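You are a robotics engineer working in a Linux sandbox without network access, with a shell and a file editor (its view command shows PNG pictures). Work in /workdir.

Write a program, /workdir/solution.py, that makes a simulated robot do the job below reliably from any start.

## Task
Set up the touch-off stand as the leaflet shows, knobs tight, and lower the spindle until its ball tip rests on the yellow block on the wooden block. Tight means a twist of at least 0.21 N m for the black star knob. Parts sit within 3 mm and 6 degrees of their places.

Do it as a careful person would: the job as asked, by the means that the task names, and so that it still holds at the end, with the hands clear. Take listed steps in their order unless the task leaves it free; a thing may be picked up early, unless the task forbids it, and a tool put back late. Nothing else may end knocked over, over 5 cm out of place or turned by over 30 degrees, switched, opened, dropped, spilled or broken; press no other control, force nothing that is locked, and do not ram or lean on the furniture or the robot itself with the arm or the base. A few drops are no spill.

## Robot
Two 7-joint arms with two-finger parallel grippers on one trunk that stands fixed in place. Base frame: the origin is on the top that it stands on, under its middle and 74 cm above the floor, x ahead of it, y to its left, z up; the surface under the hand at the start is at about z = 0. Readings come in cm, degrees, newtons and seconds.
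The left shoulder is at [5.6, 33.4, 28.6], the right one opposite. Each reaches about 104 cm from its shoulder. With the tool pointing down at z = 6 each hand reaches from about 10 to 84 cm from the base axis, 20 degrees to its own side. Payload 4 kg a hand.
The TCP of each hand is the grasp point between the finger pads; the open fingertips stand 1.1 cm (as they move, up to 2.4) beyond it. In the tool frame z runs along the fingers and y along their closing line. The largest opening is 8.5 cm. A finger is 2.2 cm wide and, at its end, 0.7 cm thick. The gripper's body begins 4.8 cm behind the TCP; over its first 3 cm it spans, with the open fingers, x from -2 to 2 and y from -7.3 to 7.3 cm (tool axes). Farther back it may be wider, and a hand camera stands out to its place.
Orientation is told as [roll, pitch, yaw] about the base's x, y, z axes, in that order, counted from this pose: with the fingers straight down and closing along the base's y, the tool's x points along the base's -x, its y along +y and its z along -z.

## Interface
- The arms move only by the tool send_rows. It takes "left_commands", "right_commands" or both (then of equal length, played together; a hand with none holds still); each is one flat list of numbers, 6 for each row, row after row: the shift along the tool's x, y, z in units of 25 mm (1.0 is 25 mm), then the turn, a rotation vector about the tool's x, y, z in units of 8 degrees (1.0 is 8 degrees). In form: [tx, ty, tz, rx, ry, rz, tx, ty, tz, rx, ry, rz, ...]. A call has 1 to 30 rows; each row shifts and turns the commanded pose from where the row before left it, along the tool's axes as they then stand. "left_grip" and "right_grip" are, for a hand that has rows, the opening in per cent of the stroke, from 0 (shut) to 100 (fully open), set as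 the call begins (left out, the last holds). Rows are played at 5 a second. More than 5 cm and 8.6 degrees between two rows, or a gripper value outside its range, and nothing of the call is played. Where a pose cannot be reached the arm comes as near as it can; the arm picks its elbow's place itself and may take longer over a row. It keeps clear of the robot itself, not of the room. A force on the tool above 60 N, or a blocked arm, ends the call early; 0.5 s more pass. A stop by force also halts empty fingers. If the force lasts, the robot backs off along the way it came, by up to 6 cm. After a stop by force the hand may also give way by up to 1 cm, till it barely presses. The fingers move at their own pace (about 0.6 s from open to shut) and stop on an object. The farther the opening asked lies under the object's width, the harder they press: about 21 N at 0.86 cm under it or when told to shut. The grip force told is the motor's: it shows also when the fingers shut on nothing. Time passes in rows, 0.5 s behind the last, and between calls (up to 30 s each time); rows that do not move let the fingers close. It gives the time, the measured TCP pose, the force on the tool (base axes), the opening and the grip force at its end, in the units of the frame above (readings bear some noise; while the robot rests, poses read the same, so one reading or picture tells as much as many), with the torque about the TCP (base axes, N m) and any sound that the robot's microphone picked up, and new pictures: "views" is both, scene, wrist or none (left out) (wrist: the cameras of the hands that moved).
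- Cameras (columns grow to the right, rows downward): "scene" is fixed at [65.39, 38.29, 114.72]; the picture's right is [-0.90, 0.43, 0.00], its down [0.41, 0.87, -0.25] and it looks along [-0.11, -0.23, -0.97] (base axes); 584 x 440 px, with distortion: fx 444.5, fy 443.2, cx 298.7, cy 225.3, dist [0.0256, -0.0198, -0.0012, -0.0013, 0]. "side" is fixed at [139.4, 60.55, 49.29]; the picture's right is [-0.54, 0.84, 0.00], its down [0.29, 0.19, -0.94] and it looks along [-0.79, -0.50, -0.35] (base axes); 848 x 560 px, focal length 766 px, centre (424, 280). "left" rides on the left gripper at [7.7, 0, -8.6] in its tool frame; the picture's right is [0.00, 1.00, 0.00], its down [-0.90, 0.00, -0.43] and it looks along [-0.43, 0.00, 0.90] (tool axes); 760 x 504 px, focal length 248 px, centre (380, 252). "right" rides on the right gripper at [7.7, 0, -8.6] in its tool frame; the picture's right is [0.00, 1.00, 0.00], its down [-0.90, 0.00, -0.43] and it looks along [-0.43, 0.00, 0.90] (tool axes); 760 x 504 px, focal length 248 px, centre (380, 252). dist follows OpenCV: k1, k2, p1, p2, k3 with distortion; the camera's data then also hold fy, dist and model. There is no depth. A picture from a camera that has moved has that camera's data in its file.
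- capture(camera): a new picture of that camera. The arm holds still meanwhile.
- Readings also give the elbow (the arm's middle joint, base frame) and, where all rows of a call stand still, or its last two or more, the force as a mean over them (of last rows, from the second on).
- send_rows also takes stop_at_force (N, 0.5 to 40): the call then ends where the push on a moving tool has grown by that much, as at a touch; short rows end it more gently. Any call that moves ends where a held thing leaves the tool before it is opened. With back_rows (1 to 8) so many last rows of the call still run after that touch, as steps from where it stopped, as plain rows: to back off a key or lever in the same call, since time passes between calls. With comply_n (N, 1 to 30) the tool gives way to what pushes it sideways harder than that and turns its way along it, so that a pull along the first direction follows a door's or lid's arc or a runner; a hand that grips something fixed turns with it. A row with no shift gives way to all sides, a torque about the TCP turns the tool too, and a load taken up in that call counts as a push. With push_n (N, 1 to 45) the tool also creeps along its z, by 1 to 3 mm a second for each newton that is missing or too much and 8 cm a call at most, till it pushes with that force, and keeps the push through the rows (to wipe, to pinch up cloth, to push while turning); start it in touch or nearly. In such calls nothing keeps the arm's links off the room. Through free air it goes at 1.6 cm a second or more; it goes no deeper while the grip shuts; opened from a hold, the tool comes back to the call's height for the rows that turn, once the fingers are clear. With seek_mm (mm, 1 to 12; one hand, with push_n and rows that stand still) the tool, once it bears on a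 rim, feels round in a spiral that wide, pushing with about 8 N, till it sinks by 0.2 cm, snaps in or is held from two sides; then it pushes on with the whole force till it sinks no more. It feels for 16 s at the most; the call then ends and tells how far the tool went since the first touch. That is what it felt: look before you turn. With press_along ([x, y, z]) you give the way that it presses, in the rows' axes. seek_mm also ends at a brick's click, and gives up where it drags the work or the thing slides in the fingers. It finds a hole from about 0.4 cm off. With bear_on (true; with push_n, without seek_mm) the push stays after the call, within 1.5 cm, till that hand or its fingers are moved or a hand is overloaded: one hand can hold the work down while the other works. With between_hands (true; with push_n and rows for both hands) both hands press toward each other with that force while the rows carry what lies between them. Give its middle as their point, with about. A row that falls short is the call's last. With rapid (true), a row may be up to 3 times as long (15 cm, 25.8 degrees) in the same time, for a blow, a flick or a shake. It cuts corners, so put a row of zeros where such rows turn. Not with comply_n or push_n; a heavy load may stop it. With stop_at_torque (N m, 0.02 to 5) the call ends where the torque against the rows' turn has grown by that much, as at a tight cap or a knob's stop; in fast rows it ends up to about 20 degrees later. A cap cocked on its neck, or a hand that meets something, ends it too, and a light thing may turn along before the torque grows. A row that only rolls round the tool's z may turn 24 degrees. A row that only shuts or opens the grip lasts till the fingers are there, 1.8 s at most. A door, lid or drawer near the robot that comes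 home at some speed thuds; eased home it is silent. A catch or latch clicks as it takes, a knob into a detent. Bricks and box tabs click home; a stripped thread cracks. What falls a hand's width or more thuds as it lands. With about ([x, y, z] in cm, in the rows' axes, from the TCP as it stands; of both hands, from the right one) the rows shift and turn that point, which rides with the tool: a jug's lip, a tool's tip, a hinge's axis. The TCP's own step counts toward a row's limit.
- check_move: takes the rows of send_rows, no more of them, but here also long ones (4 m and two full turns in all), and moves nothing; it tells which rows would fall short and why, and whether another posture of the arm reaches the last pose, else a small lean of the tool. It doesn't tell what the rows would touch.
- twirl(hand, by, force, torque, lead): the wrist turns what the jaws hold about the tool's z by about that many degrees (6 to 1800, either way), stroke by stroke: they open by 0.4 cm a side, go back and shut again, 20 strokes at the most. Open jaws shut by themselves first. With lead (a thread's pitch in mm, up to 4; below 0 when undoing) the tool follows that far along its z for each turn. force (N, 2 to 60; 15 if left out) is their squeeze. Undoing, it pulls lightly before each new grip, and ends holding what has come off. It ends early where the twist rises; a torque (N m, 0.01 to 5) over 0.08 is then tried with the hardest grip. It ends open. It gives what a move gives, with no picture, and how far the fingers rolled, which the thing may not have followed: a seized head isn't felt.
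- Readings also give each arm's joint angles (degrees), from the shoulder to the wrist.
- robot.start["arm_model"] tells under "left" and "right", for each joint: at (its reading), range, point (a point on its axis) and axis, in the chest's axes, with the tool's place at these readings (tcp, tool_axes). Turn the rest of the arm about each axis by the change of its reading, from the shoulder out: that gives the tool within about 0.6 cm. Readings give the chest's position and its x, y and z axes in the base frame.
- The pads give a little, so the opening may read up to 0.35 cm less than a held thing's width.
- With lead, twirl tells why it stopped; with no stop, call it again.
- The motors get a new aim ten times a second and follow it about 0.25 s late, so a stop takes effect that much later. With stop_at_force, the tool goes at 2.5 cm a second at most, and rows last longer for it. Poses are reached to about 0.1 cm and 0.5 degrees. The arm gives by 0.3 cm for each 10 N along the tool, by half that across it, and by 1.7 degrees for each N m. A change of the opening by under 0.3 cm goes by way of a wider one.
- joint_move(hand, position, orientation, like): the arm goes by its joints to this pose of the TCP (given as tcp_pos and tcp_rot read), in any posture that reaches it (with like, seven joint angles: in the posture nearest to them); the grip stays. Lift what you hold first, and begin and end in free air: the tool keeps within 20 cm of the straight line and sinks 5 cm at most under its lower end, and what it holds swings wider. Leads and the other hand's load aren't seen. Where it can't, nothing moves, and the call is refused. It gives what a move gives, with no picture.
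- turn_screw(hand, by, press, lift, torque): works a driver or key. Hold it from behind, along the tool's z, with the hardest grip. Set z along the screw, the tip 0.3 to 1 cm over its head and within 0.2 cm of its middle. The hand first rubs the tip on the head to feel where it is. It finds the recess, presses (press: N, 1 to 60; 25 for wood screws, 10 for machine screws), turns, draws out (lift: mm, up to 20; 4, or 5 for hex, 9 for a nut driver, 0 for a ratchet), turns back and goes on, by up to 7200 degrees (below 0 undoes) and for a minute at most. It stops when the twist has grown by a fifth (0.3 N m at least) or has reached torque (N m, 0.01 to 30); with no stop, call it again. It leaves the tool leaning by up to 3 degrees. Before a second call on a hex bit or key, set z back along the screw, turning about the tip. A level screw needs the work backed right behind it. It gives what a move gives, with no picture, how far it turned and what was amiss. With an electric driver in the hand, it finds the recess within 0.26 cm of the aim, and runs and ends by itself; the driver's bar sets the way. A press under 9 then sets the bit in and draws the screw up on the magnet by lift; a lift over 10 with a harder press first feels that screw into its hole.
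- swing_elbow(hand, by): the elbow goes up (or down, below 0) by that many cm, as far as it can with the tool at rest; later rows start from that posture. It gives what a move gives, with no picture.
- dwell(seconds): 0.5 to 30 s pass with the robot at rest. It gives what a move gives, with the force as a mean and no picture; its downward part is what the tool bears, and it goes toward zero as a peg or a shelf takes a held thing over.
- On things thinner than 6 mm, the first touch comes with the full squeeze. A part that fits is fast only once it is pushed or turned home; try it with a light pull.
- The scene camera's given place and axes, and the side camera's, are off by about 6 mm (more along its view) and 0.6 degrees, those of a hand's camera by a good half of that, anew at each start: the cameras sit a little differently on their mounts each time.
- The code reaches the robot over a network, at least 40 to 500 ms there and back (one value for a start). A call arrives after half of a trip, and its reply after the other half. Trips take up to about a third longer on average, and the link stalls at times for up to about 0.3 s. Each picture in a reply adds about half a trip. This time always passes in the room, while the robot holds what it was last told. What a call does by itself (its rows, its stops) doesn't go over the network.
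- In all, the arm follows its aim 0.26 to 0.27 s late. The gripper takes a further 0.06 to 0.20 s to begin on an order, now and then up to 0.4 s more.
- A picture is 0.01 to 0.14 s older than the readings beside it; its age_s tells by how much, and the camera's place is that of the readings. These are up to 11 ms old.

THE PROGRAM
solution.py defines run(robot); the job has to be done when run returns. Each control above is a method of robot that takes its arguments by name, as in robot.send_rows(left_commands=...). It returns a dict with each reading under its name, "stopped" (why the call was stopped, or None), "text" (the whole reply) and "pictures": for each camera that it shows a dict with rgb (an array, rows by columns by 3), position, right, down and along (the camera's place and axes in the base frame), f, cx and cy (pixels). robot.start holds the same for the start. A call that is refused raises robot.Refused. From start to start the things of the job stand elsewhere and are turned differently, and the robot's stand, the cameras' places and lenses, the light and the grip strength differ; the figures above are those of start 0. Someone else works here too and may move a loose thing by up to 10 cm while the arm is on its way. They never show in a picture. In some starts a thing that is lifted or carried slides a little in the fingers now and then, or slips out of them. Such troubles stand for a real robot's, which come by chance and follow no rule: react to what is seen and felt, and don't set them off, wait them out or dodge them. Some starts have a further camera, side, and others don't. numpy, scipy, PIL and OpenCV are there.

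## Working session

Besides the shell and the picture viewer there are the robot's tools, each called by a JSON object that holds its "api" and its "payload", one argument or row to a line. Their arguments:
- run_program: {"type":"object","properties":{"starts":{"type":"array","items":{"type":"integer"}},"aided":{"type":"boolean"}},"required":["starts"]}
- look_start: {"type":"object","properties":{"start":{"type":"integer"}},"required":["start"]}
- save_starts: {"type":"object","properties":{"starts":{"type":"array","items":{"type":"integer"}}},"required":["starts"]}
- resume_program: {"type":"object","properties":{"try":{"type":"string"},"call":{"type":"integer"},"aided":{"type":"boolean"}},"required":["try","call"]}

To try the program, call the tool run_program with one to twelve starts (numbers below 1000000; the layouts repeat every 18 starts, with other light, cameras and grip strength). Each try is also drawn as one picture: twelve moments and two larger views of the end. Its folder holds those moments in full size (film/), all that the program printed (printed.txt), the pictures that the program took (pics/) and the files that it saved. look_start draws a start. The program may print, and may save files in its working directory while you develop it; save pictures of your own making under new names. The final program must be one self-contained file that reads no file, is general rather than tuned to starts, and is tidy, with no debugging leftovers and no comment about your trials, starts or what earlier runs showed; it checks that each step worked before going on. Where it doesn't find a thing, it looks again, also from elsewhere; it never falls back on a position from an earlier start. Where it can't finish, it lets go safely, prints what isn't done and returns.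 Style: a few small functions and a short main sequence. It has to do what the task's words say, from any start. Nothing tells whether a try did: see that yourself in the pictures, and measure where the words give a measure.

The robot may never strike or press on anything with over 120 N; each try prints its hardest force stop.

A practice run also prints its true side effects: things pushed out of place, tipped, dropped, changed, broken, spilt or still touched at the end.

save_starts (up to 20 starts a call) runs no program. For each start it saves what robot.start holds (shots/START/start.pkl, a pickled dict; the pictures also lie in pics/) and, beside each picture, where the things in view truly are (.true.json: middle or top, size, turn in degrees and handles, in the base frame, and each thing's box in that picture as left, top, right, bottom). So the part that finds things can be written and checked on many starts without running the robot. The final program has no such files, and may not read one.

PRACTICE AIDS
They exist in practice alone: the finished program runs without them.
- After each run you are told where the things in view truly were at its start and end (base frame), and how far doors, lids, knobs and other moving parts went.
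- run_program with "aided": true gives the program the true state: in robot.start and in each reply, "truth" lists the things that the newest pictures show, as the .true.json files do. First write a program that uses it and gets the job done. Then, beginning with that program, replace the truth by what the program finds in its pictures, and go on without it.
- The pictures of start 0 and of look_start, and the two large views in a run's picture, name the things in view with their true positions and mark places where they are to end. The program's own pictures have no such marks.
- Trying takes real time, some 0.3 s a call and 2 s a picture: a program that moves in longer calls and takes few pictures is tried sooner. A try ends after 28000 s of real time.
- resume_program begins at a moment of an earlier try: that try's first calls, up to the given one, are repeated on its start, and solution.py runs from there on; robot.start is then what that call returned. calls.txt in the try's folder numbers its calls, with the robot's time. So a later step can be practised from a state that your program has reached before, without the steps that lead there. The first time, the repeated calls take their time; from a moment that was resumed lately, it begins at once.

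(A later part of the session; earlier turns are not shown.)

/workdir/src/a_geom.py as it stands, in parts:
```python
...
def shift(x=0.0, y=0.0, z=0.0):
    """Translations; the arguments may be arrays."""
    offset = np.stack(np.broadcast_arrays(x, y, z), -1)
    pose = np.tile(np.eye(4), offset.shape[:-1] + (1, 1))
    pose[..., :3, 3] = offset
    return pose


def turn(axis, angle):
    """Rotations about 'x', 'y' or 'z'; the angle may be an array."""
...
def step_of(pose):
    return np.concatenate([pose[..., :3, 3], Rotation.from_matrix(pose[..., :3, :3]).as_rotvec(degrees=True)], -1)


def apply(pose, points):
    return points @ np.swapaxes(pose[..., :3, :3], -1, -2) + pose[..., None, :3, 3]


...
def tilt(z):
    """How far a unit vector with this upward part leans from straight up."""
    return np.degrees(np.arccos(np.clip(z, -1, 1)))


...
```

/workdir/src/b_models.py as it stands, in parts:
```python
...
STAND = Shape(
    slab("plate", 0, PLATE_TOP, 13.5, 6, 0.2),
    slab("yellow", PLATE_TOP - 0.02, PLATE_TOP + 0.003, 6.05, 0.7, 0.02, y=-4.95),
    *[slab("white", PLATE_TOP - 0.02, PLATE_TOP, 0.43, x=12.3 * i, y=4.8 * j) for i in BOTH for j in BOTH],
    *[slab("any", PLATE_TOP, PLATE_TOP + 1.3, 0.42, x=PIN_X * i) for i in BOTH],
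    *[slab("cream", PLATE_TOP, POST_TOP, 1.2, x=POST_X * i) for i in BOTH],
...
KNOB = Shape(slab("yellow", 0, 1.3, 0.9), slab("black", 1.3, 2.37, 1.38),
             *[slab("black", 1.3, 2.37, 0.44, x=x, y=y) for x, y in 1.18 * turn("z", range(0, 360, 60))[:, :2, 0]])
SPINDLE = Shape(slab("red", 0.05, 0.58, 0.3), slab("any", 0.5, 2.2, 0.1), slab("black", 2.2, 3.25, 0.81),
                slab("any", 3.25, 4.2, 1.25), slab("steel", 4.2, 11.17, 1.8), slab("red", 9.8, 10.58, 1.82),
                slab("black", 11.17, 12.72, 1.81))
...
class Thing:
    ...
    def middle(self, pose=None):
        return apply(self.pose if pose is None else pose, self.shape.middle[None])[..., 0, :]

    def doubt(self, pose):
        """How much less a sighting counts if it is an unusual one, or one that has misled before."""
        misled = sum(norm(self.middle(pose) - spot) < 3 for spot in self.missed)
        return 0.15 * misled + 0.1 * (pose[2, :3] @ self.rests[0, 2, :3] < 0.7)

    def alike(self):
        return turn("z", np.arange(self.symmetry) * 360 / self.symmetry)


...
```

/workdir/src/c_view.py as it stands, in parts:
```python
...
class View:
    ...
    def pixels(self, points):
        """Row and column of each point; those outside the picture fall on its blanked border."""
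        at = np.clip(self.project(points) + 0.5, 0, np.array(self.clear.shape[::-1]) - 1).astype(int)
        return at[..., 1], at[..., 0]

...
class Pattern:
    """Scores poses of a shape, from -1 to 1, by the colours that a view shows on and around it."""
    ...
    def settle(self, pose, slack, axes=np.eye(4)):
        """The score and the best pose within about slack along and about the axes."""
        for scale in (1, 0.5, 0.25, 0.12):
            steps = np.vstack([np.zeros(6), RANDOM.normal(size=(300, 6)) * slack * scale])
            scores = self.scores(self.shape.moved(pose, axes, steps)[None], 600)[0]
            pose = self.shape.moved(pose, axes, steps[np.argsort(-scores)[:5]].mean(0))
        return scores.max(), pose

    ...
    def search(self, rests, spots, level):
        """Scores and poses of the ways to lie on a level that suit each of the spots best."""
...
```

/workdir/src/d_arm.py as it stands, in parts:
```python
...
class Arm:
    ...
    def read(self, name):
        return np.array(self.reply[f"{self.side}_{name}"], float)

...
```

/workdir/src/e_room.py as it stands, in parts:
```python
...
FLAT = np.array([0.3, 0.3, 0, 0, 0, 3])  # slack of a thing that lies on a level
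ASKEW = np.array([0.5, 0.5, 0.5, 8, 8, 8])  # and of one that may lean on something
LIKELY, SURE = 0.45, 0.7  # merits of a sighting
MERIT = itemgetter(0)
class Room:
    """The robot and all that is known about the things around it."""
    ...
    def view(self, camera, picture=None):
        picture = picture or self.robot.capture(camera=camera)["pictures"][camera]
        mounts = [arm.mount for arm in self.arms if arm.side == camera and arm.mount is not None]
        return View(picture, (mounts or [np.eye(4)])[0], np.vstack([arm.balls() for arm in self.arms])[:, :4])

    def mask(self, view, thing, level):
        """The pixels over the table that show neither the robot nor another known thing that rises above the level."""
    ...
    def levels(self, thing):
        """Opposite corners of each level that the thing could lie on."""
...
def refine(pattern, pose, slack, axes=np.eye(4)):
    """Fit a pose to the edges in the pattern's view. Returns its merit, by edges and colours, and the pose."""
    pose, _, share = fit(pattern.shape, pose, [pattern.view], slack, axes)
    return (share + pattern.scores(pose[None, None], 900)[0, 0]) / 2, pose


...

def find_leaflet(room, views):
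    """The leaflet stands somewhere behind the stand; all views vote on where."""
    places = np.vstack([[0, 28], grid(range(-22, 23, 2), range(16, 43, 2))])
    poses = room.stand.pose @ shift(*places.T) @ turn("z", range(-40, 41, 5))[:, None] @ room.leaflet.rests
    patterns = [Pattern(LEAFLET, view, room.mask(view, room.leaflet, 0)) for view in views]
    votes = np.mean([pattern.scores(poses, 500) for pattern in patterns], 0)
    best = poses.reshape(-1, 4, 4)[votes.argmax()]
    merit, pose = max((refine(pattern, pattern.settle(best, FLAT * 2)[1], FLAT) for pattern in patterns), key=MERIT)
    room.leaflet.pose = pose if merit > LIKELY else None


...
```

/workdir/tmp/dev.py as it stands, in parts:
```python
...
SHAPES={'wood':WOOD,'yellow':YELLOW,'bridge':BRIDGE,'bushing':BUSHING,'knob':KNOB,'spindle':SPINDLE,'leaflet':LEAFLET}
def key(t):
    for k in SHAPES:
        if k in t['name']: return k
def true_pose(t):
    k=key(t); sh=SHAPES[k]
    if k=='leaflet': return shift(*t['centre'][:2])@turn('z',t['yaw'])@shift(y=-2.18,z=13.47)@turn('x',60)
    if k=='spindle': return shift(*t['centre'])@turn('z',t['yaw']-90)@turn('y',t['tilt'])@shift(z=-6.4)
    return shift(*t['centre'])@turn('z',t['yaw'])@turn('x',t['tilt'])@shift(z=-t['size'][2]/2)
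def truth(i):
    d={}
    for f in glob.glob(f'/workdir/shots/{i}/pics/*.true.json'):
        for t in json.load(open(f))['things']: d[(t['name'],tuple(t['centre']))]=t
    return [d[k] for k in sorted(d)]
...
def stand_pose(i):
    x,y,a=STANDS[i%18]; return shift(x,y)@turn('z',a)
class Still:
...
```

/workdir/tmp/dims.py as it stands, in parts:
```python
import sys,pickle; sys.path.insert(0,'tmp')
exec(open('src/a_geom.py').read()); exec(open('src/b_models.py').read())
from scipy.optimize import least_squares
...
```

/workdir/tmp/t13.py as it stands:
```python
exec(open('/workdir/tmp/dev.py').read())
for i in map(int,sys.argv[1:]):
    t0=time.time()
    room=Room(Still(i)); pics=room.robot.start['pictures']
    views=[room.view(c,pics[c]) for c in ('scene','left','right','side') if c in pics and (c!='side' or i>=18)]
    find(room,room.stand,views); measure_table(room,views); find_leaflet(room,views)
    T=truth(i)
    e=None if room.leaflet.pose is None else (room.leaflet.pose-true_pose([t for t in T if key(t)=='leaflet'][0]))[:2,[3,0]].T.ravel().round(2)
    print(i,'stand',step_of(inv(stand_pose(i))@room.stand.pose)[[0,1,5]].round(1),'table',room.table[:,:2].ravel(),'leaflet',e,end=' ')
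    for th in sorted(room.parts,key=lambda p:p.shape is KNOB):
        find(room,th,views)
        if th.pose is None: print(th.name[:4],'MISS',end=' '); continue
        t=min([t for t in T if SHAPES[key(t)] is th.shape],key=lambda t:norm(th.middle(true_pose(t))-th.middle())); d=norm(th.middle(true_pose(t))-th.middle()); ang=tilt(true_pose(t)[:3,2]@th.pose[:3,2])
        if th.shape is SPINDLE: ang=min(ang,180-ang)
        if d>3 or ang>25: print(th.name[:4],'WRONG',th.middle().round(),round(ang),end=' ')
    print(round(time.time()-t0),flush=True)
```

```bash
cd /workdir; cat /tmp/bash_jobs.1000/0764424f4160/rc 2>/dev/null; cat tmp/o1.txt tmp/o2.txt; pgrep -af t13.py
```

```text
0
0 stand [ 2.   0.4 -0.3] table [-14. -44. 119.  42.] leaflet [-1.73  0.57 -0.   -0.01] seco WRONG [ 14. -28.   1.] 0 39
1 stand [0.2 0.1 0.1] table [-13. -43. 119.  42.] leaflet [-0.75  0.4  -0.    0.  ] yell WRONG [83. 27.  1.] 180 38
2 stand [-0.3 -0.2  0.2] table [-14. -42. 120.  42.] leaflet [0.59 0.67 0.   0.02] 31
3 stand [ 0.2 -0.2  0.1] table [ -9. -42. 115.  42.] leaflet [ 0.03 -0.18 -0.    0.02] yell WRONG [53.  1.  1.] 180 41
4 stand [ 0.6 -0.8  0.1] table [ -7. -42. 123.  42.] leaflet [ 0.54 -0.88 -0.    0.01] yell WRONG [25.  5.  1.] 180 28
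5 stand [ 1.3 -0.6 -0. ] table [-14. -42. 121.  42.] leaflet [ 2.01 -0.9  -0.    0.04] yell WRONG [ 24. -33.   1.] 180 43
6 stand [-0.7  1.5 -0.5] table [-10. -42. 124.  43.] leaflet [-0.6   0.51 -0.   -0.02] yell WRONG [ 38. -21.   1.] 180 35
7 stand [-0.7 -1.  -0.1] table [-13. -43. 120.  43.] leaflet [1.22 1.65 0.   0.03] yell WRONG [71. 34.  1.] 180 seco MISS 38
8 stand [-0.3  0.  -0.9] table [ -8.46 -42.   124.    43.  ] leaflet [-0.29 -0.89 -0.01 -0.06] seco MISS 38
18 stand [ 0.3  1.4 -0.8] table [-13. -45. 120.  44.] leaflet [-0.24 -0.87  0.    0.01] yell WRONG [89. 15.  1.] 180 34
19 stand [-1.   1.2 -0.4] table [-14. -43. 120.  41.] leaflet [ 0.63 -0.12 -0.    0.01] yell WRONG [83. 27.  1.] 180 43
20 stand [-0.2  0.7 -0.5] table [-14. -43. 117.  42.] leaflet [-0.17 -0.18  0.    0.01] 46
21 stand [-0.5  0.3 -0.2] table [  7. -43. 124.  42.] leaflet [-0.49 -0.45 -0.    0.01] yell WRONG [54.  1.  1.] 180 43
22 stand [0.7 0.3 0.3] table [ -9. -44. 124.  45.] leaflet [ 0.72  0.   -0.01  0.04] yell WRONG [25.  6.  1.] 180 seco WRONG [99. -1.  1.] 0 45
23 stand [ 0.3 -0.4 -0.2] table [-14. -44. 119.  45.] leaflet [ 0.67  0.27 -0.    0.01] 57
24 stand [ 0.2  0.3 -0.3] table [-10. -42. 122.  39.] leaflet [ 0.2  -0.45 -0.   -0.  ] 58
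25 stand [ 0.9 -0.3 -0.1] table [-14. -43. 121.  44.] leaflet [-0.81  1.25 -0.   -0.01] yell WRONG [70. 33.  1.] 180 62
26 stand [ 1.  -0.1 -0.4] table [ -9. -42. 120.  43.] leaflet [ 0.97 -0.57 -0.   -0.03] 49
9 stand [ 0.2 -0.8 -0.8] table [ -8. -64.  77.  75.] leaflet [-0.65  0.05 -0.02 -0.  ] yell WRONG [17. 43.  1.] 180 39
10 stand [-0.5  0.1  0.5] table [-14. -42. 120.  43.] leaflet [ 0.77  0.18 -0.   -0.01] seco MISS 40
11 stand [-0.1  0.1 -0.4] table [ -7. -80.  78.  54.] leaflet [ 0.15  0.43 -0.02  0.  ] yell WRONG [ 7. 10.  1.] 180 bush MISS 28
12 stand [ 0.2  0.6 -0.3] table [-14. -43. 119.  42.] leaflet [-0.4  -0.28 -0.   -0.  ] yell WRONG [74. 11.  1.] 180 spin MISS 44
13 stand [-0.7 -0.2 -0.2] table [ -7. -60.  77.  79.] leaflet [-0.34  0.68  0.    0.  ] 35
14 stand [-0.1  0.8 -0.3] table [ -6. -74.  77.  64.] leaflet [ 0.17  0.3  -0.01  0.  ] yell WRONG [20. 17.  1.] 180 30
15 stand [ 0.3  0.8 -0.5] table [ -6. -63.  78.  75.] leaflet [ 0.    0.13  0.   -0.  ] yell WRONG [15. 21.  1.] 180 42
16 stand [-0.7 -0.9  0.4] table [ -9. -43. 116.  42.] leaflet [ 0.38  0.4  -0.   -0.  ] yell WRONG [ 29. -24.   1.] 180 35
17 stand [-0.6 -1.3 -0.7] table [-14. -42. 110.  42.] leaflet [0.42 1.33 0.   0.  ] yell WRONG [60. 27.  1.] 180 30
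27 stand [-0.   1.3  0.5] table [ -6. -65.  78.  76.] leaflet [0.53 0.14 0.01 0.  ] 57
28 stand [-0.7 -0.1 -0.4] table [-14. -44. 120.  42.] leaflet [-0.23  1.19  0.    0.02] 45
29 stand [-1.2  1.5  0.6] table [ -8. -80.  79.  58.] leaflet [ 1.35  1.74  0.   -0.  ] yell WRONG [ 7. 10.  1.] 180 54
30 stand [ 0.  -0.3 -0.2] table [-14. -43. 116.  43.] leaflet [-0.33  0.96 -0.   -0.03] 48
31 stand [0.1 0.8 0.1] table [ -7. -59.  77.  79.] leaflet [ 0.01 -0.18  0.    0.  ] 69
32 stand [ 1.3  2.1 -0.8] table [ -6. -76.  78.  66.] leaflet [-0.05 -0.51  0.   -0.  ] seco MISS 65
33 stand [-0.5  1.  -0.3] table [ -7. -65.  78.  75.] leaflet [ 0.2   0.44 -0.01  0.  ] yell WRONG [15. 21.  1.] 180 74
34 stand [-0.   1.5 -0.2] table [-12. -43. 124.  44.] leaflet [0.09 0.25 0.   0.  ] seco MISS 46
35 stand [-0.2  1.4  0.4] table [-14. -44. 112.  42.] leaflet [-0.1   0.1  -0.   -0.01] yell WRONG [58. 27.  1.] 180 34
```

```bash
cd /workdir; python - <<'E'
s=open('src/b_models.py').read()
a=s.index('    def doubt('); b=s.index('    def alike(')
s=s[:a]+'''    def unusual(self, pose):
        return pose[2, :3] @ self.rests[0, 2, :3] < 0.7

    def doubt(self, pose):
        """How much less a sighting from afar counts if it is an unusual one, or one that has misled before."""
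        return 0.2 * self.unusual(pose) + 0.15 * sum(norm(self.middle(pose) - spot) < 3 for spot in self.missed)

'''+s[b:]
open('src/b_models.py','w').write(s)
s=open('src/e_room.py').read()
s=s.replace('''def find_leaflet(''','''def recognise(room, thing, view, thorough):
    """Merit and pose of a thing about where it should be in a close view, or None if the view does not show there."""
    points = apply(thing.pose, thing.shape.points)
    level = max(low[2] for low, _ in room.levels(thing) if low[2] < max(0, points[:, 2].min()) + 0.6)
    pattern = Pattern(thing.shape, view, room.mask(view, thing, level))
    if pattern.mask[view.pixels(points)].mean() < 0.3:
        return None
    found = [refine(pattern, thing.pose, FLAT)]
    if thorough or found[0][0] < SURE:
        starts = sorted(pattern.search(thing.rests, [thing.middle()[:2]], level), key=MERIT)[-3:]
        found += [refine(pattern, pose, FLAT) for _, pose in starts]
    merit, pose = max(found, key=lambda each: each[0] - 0.03 * thing.unusual(each[1]))
    if thorough or merit < SURE:
        better, askew = refine(pattern, pattern.settle(pose, ASKEW)[1], ASKEW)
        if better > merit + 0.08:
            return better, askew
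    return merit, pose


def find_leaflet(''')
open('src/e_room.py','w').write(s)
E
cat > tmp/t14.py <<'E'
exec(open('/workdir/tmp/dev.py').read())
log=pickle.load(open('runs/003_start3/log.pkl','rb'))
room=Room(Still(3)); arm=room.arms[1]; room.table=np.array([[-9,-42,0],[120,42,0.]])
def V(l): 
    for a in room.arms: a.reply=l[3]
    return room.view(l[1],l[2])
views=[V(l) for l in log if l[0]=='stand']
t0=time.time()
for sel in ([0,1,2,3],[0,1,2],[0,2],[1,3],[0,1]):
  for off in ((0,0,0),(.7,-.5,1.)):
    vs=[views[k] for k in sel]
    pose=stand_pose(3)@shift(*off[:2])@turn('z',off[2])
    pose=Pattern(STAND,vs[0],vs[0].clear).settle(pose,FLAT*2)[1]
    pose,mount,share=fit(STAND,pose,vs,FLAT*2,mount_slack=[.3]*3+[.5]*3,reach=.8)
    print(sel,step_of(pose),step_of(mount),round(share,2),round(time.time()-t0,1))
pose,arm.mount,share=fit(STAND,stand_pose(3),views,FLAT*2,mount_slack=[.3]*3+[.5]*3,reach=.8); room.stand.pose=pose
T=truth(3)
def reset():
    k=0
    for p in room.parts+[room.leaflet]:
        tt=[t for t in T if SHAPES[key(t)] is p.shape]
        p.pose=true_pose(tt[k if p.shape is KNOB else 0]); k+=p.shape is KNOB
for l in log:
    if l[1]!='right' or l[0]=='stand': continue
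    reset(); v=V(l)
    for p in room.parts+[room.leaflet]:
        if norm(p.middle()-v.pose[:3,3])>(30 if p.holds else 50): continue
        true=p.pose; p.pose=shift(.7,-.5)@true@turn('z',4*(p.shape is not SPINDLE)); t0=time.time()
        r=recognise(room,p,v,bool(p.holds)); p.pose=true
        if r is None: print(l[0],p.name,'hidden'); continue
        line=f"{l[0]:8s}{p.name:14s} dist {norm(p.middle()-v.pose[:3,3]):.0f} merit {r[0]:.2f} d {p.middle(r[1])-p.middle()} tilt {tilt(r[1][:3,2]@true[:3,2]):.1f} {time.time()-t0:.1f}s"
        if p.holds:
            pat=Pattern(p.shape,v,room.mask(v,p,0))
            line+=' others '+' '.join(f"{refine(pat,q,FLAT)[0]:.2f}" for k in range(1,len(p.rests)) for s,q in pat.search(p.rests[k:k+1],[p.middle()[:2]],0))
        print(line)
E
timeout 560 python tmp/t14.py
```

```text
[0, 1, 2, 3] [59.97 -9.53  0.    0.    0.   -0.03] [ 0.09  0.01 -0.19  0.5   0.07  0.01] 0.9 1.0
[0, 1, 2, 3] [59.97 -9.53  0.    0.    0.   -0.03] [ 0.09  0.01 -0.2   0.5   0.07  0.01] 0.89 1.8
[0, 1, 2] [59.97 -9.52  0.    0.    0.   -0.01] [ 0.1  -0.01 -0.2   0.46  0.05  0.  ] 0.89 2.6
[0, 1, 2] [59.97 -9.52  0.    0.    0.   -0.01] [ 0.1  -0.01 -0.2   0.46  0.05 -0.  ] 0.89 3.6
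[0, 2] [59.97 -9.53  0.    0.    0.   -0.03] [ 0.07 -0.02 -0.2   0.43  0.11  0.04] 0.89 4.2
[0, 2] [59.98 -9.53  0.    0.    0.   -0.03] [ 0.07 -0.02 -0.2   0.43  0.11  0.04] 0.89 4.9
[1, 3] [59.98 -9.53 -0.    0.    0.    0.01] [ 0.11  0.03 -0.18  0.52  0.02 -0.  ] 0.9 5.5
[1, 3] [59.98 -9.53  0.    0.    0.    0.01] [ 0.11  0.03 -0.18  0.52  0.02 -0.  ] 0.9 6.1
[0, 1] [59.96 -9.52 -0.    0.    0.    0.02] [ 0.1  -0.03 -0.21  0.41  0.03 -0.01] 0.87 6.5
[0, 1] [59.96 -9.52  0.    0.    0.    0.02] [ 0.1  -0.03 -0.21  0.42  0.03 -0.01] 0.88 6.9
bridge  bridge         dist 24 merit 0.87 d [-0.02 -0.04  0.  ] tilt 0.0 0.5s others 
bridge leaflet hidden
bridge  bridge         dist 24 merit 0.86 d [ 0.02 -0.02  0.  ] tilt 0.0 0.5s others 
bridge  leaflet        dist 42 merit 0.55 d [-0.06 -0.57 -0.89] tilt 7.5 0.5s
bridge  bridge         dist 24 merit 0.95 d [0.01 0.01 0.  ] tilt 0.0 0.6s others 
bridge leaflet hidden
bridge  bridge         dist 24 merit 0.94 d [-0.01  0.    0.  ] tilt 0.0 0.5s others 
bridge leaflet hidden
wooden  wooden block   dist 23 merit 0.84 d [-0.05 -0.03 -0.05] tilt 0.0 1.0s others 0.32 0.51 0.70
wooden  bushing        dist 22 merit 0.72 d [ 0.03 -0.01 -0.05] tilt 0.0 1.1s others 0.39 0.51
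wooden spindle hidden
wooden leaflet hidden
wooden  wooden block   dist 23 merit 0.82 d [-0.05 -0.02 -0.05] tilt 0.0 1.0s others 0.34 0.55 0.70
wooden  bushing        dist 25 merit 0.91 d [ 0.02  0.01 -0.05] tilt 0.0 0.8s others 0.48 0.67
wooden leaflet hidden
wooden  wooden block   dist 23 merit 0.86 d [-0.03 -0.01 -0.05] tilt 0.0 1.0s others 0.49 0.57 0.68
wooden  bushing        dist 27 merit 0.91 d [ 0.02 -0.   -0.05] tilt 0.0 1.3s others 0.57 0.62
wooden  wooden block   dist 23 merit 0.86 d [-0.06 -0.02 -0.05] tilt 0.0 1.3s others 0.40 0.43 0.68
wooden  bushing        dist 27 merit 0.92 d [-0.   -0.   -0.05] tilt 0.0 1.6s others 0.56 0.58
bushing wooden block   dist 27 merit 0.86 d [-0.07 -0.05 -0.05] tilt 0.0 1.3s others 0.26 0.56 0.70
bushing bushing        dist 23 merit 0.89 d [ 0.01 -0.03 -0.05] tilt 0.0 1.4s others 0.41 0.66
bushing spindle        dist 23 merit 0.81 d [ 0.   -0.02  0.02] tilt 0.1 1.0s others 
bushing leaflet hidden
bushing wooden block   dist 26 merit 0.89 d [-0.06 -0.06 -0.05] tilt 0.0 1.5s others 0.28 0.54 0.70
bushing bushing        dist 23 merit 0.90 d [ 0.02 -0.04 -0.05] tilt 0.0 1.6s others 0.42 0.64
bushing spindle        dist 26 merit 0.83 d [ 0.01 -0.03  0.02] tilt 0.0 1.1s others 
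bushing leaflet hidden
bushing wooden block   dist 22 merit 0.90 d [-0.06 -0.05 -0.05] tilt 0.0 1.7s others 0.44 0.52 0.69
bushing bushing        dist 23 merit 0.88 d [ 0.02 -0.02 -0.05] tilt 0.0 1.6s others 0.43 0.64
bushing spindle        dist 28 merit 0.81 d [ 0.01 -0.03  0.02] tilt 0.5 1.0s others 
bushing leaflet hidden
bushing wooden block   dist 23 merit 0.81 d [-0.07 -0.02 -0.05] tilt 0.0 1.8s others 0.26 0.43 0.65
bushing bushing        dist 23 merit 0.87 d [ 0.    0.01 -0.05] tilt 0.0 1.5s others 0.46 0.65
bushing spindle        dist 26 merit 0.84 d [-0.01 -0.    0.02] tilt 0.4 1.0s others 
bushing leaflet hidden
spindle first knob hidden
spindle bushing        dist 28 merit 0.90 d [-0.01 -0.06 -0.05] tilt 0.0 1.7s others 0.58 0.60
spindle spindle        dist 23 merit 0.83 d [-0.01 -0.05  0.02] tilt 0.0 1.0s others 
spindle leaflet hidden
spindle yellow block hidden
spindle first knob hidden
spindle bushing        dist 25 merit 0.91 d [-0.02 -0.03 -0.05] tilt 0.0 1.5s others 0.44 0.67
spindle spindle        dist 23 merit 0.82 d [-0.02 -0.03  0.02] tilt 0.1 1.1s others 
spindle leaflet hidden
spindle wooden block hidden
spindle bushing        dist 23 merit 0.88 d [-0.01 -0.02 -0.05] tilt 0.0 1.6s others 0.38 0.67
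spindle spindle        dist 23 merit 0.84 d [-0.03 -0.02  0.02] tilt 0.2 1.1s others 
spindle leaflet hidden
spindle wooden block   dist 28 merit 0.78 d [-0.07 -0.05 -0.05] tilt 0.0 1.9s others 0.24 0.37 0.64
spindle bushing        dist 25 merit 0.90 d [ 0.01 -0.04 -0.05] tilt 0.0 1.3s others 0.49 0.61
spindle spindle        dist 23 merit 0.85 d [-0.02 -0.05  0.02] tilt 0.3 1.0s others 
spindle leaflet hidden
setting yellow block   dist 23 merit 0.88 d [-0.03 -0.03  0.  ] tilt 0.0 2.3s others 0.69 0.69 0.81
setting first knob     dist 24 merit 0.67 d [-0.02 -0.04  0.  ] tilt 0.0 1.4s others 0.48 0.51
setting leaflet hidden
setting yellow block   dist 23 merit 0.91 d [ 0.02 -0.13 -0.51] tilt 174.8 1.4s others 0.62 0.62 0.76
setting first knob     dist 28 merit 0.65 d [-0.   -0.06  0.  ] tilt 0.0 1.7s others 0.46 0.38
setting leaflet        dist 22 merit 0.64 d [ 0.31 -0.34 -0.23] tilt 3.1 0.9s
setting yellow block   dist 25 merit 0.93 d [ 0.    0.02 -0.74] tilt 178.0 1.4s others 0.65 0.66 0.77
setting bridge hidden
setting first knob     dist 29 merit 0.67 d [-0.06 -0.03  0.  ] tilt 0.0 1.4s others 0.46 0.46
setting leaflet        dist 28 merit 0.68 d [-0.01 -0.27  0.02] tilt 0.7 1.3s
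setting yellow block   dist 25 merit 0.92 d [-0.03  0.04 -0.73] tilt 177.7 2.2s others 0.66 0.66 0.76
setting first knob     dist 27 merit 0.65 d [-0.03 -0.03  0.  ] tilt 0.0 1.3s others 0.48 0.49
setting bushing hidden
setting spindle hidden
setting leaflet        dist 30 merit 0.60 d [-16.07  -1.41  -0.67] tilt 13.7 0.8s
knob    yellow block   dist 27 merit 0.83 d [-0.03 -0.04  0.  ] tilt 0.0 2.3s others 0.57 0.56 0.73
knob    first knob     dist 23 merit 0.71 d [-0.01 -0.04  0.  ] tilt 0.0 1.3s others 0.41 0.55
knob    leaflet        dist 21 merit 0.73 d [ 0.77 -0.09  0.49] tilt 0.6 0.8s
knob    yellow block   dist 23 merit 0.87 d [-0.04 -0.01  0.  ] tilt 0.0 2.2s others 0.68 0.55 0.78
knob    first knob     dist 23 merit 0.70 d [-0.04 -0.06  0.  ] tilt 0.0 1.3s others 0.50 0.55
knob leaflet hidden
knob    yellow block   dist 24 merit 0.94 d [-0.06  0.02 -0.78] tilt 178.8 1.7s others 0.61 0.61 0.75
knob    first knob     dist 25 merit 0.66 d [-0.03 -0.03  0.  ] tilt 0.0 1.3s others 0.43 0.50
knob    bushing        dist 29 merit 0.58 d [-0.   -0.06 -0.05] tilt 0.0 1.9s others 0.34 0.39
knob    spindle        dist 27 merit 0.82 d [-0.01 -0.08  0.02] tilt 0.3 1.1s others 
knob    leaflet        dist 27 merit 0.68 d [ 0.36  0.   -0.52] tilt 5.9 0.8s
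knob    yellow block   dist 28 merit 0.86 d [-0.03 -0.01  0.  ] tilt 0.0 2.4s others 0.63 0.56 0.81
knob    first knob     dist 25 merit 0.69 d [-0.   -0.06  0.  ] tilt 0.0 1.4s others 0.48 0.47
knob bushing hidden
knob spindle hidden
knob    leaflet        dist 30 merit 0.45 d [ 0.7  -0.43  0.  ] tilt 0.3 0.9s
```

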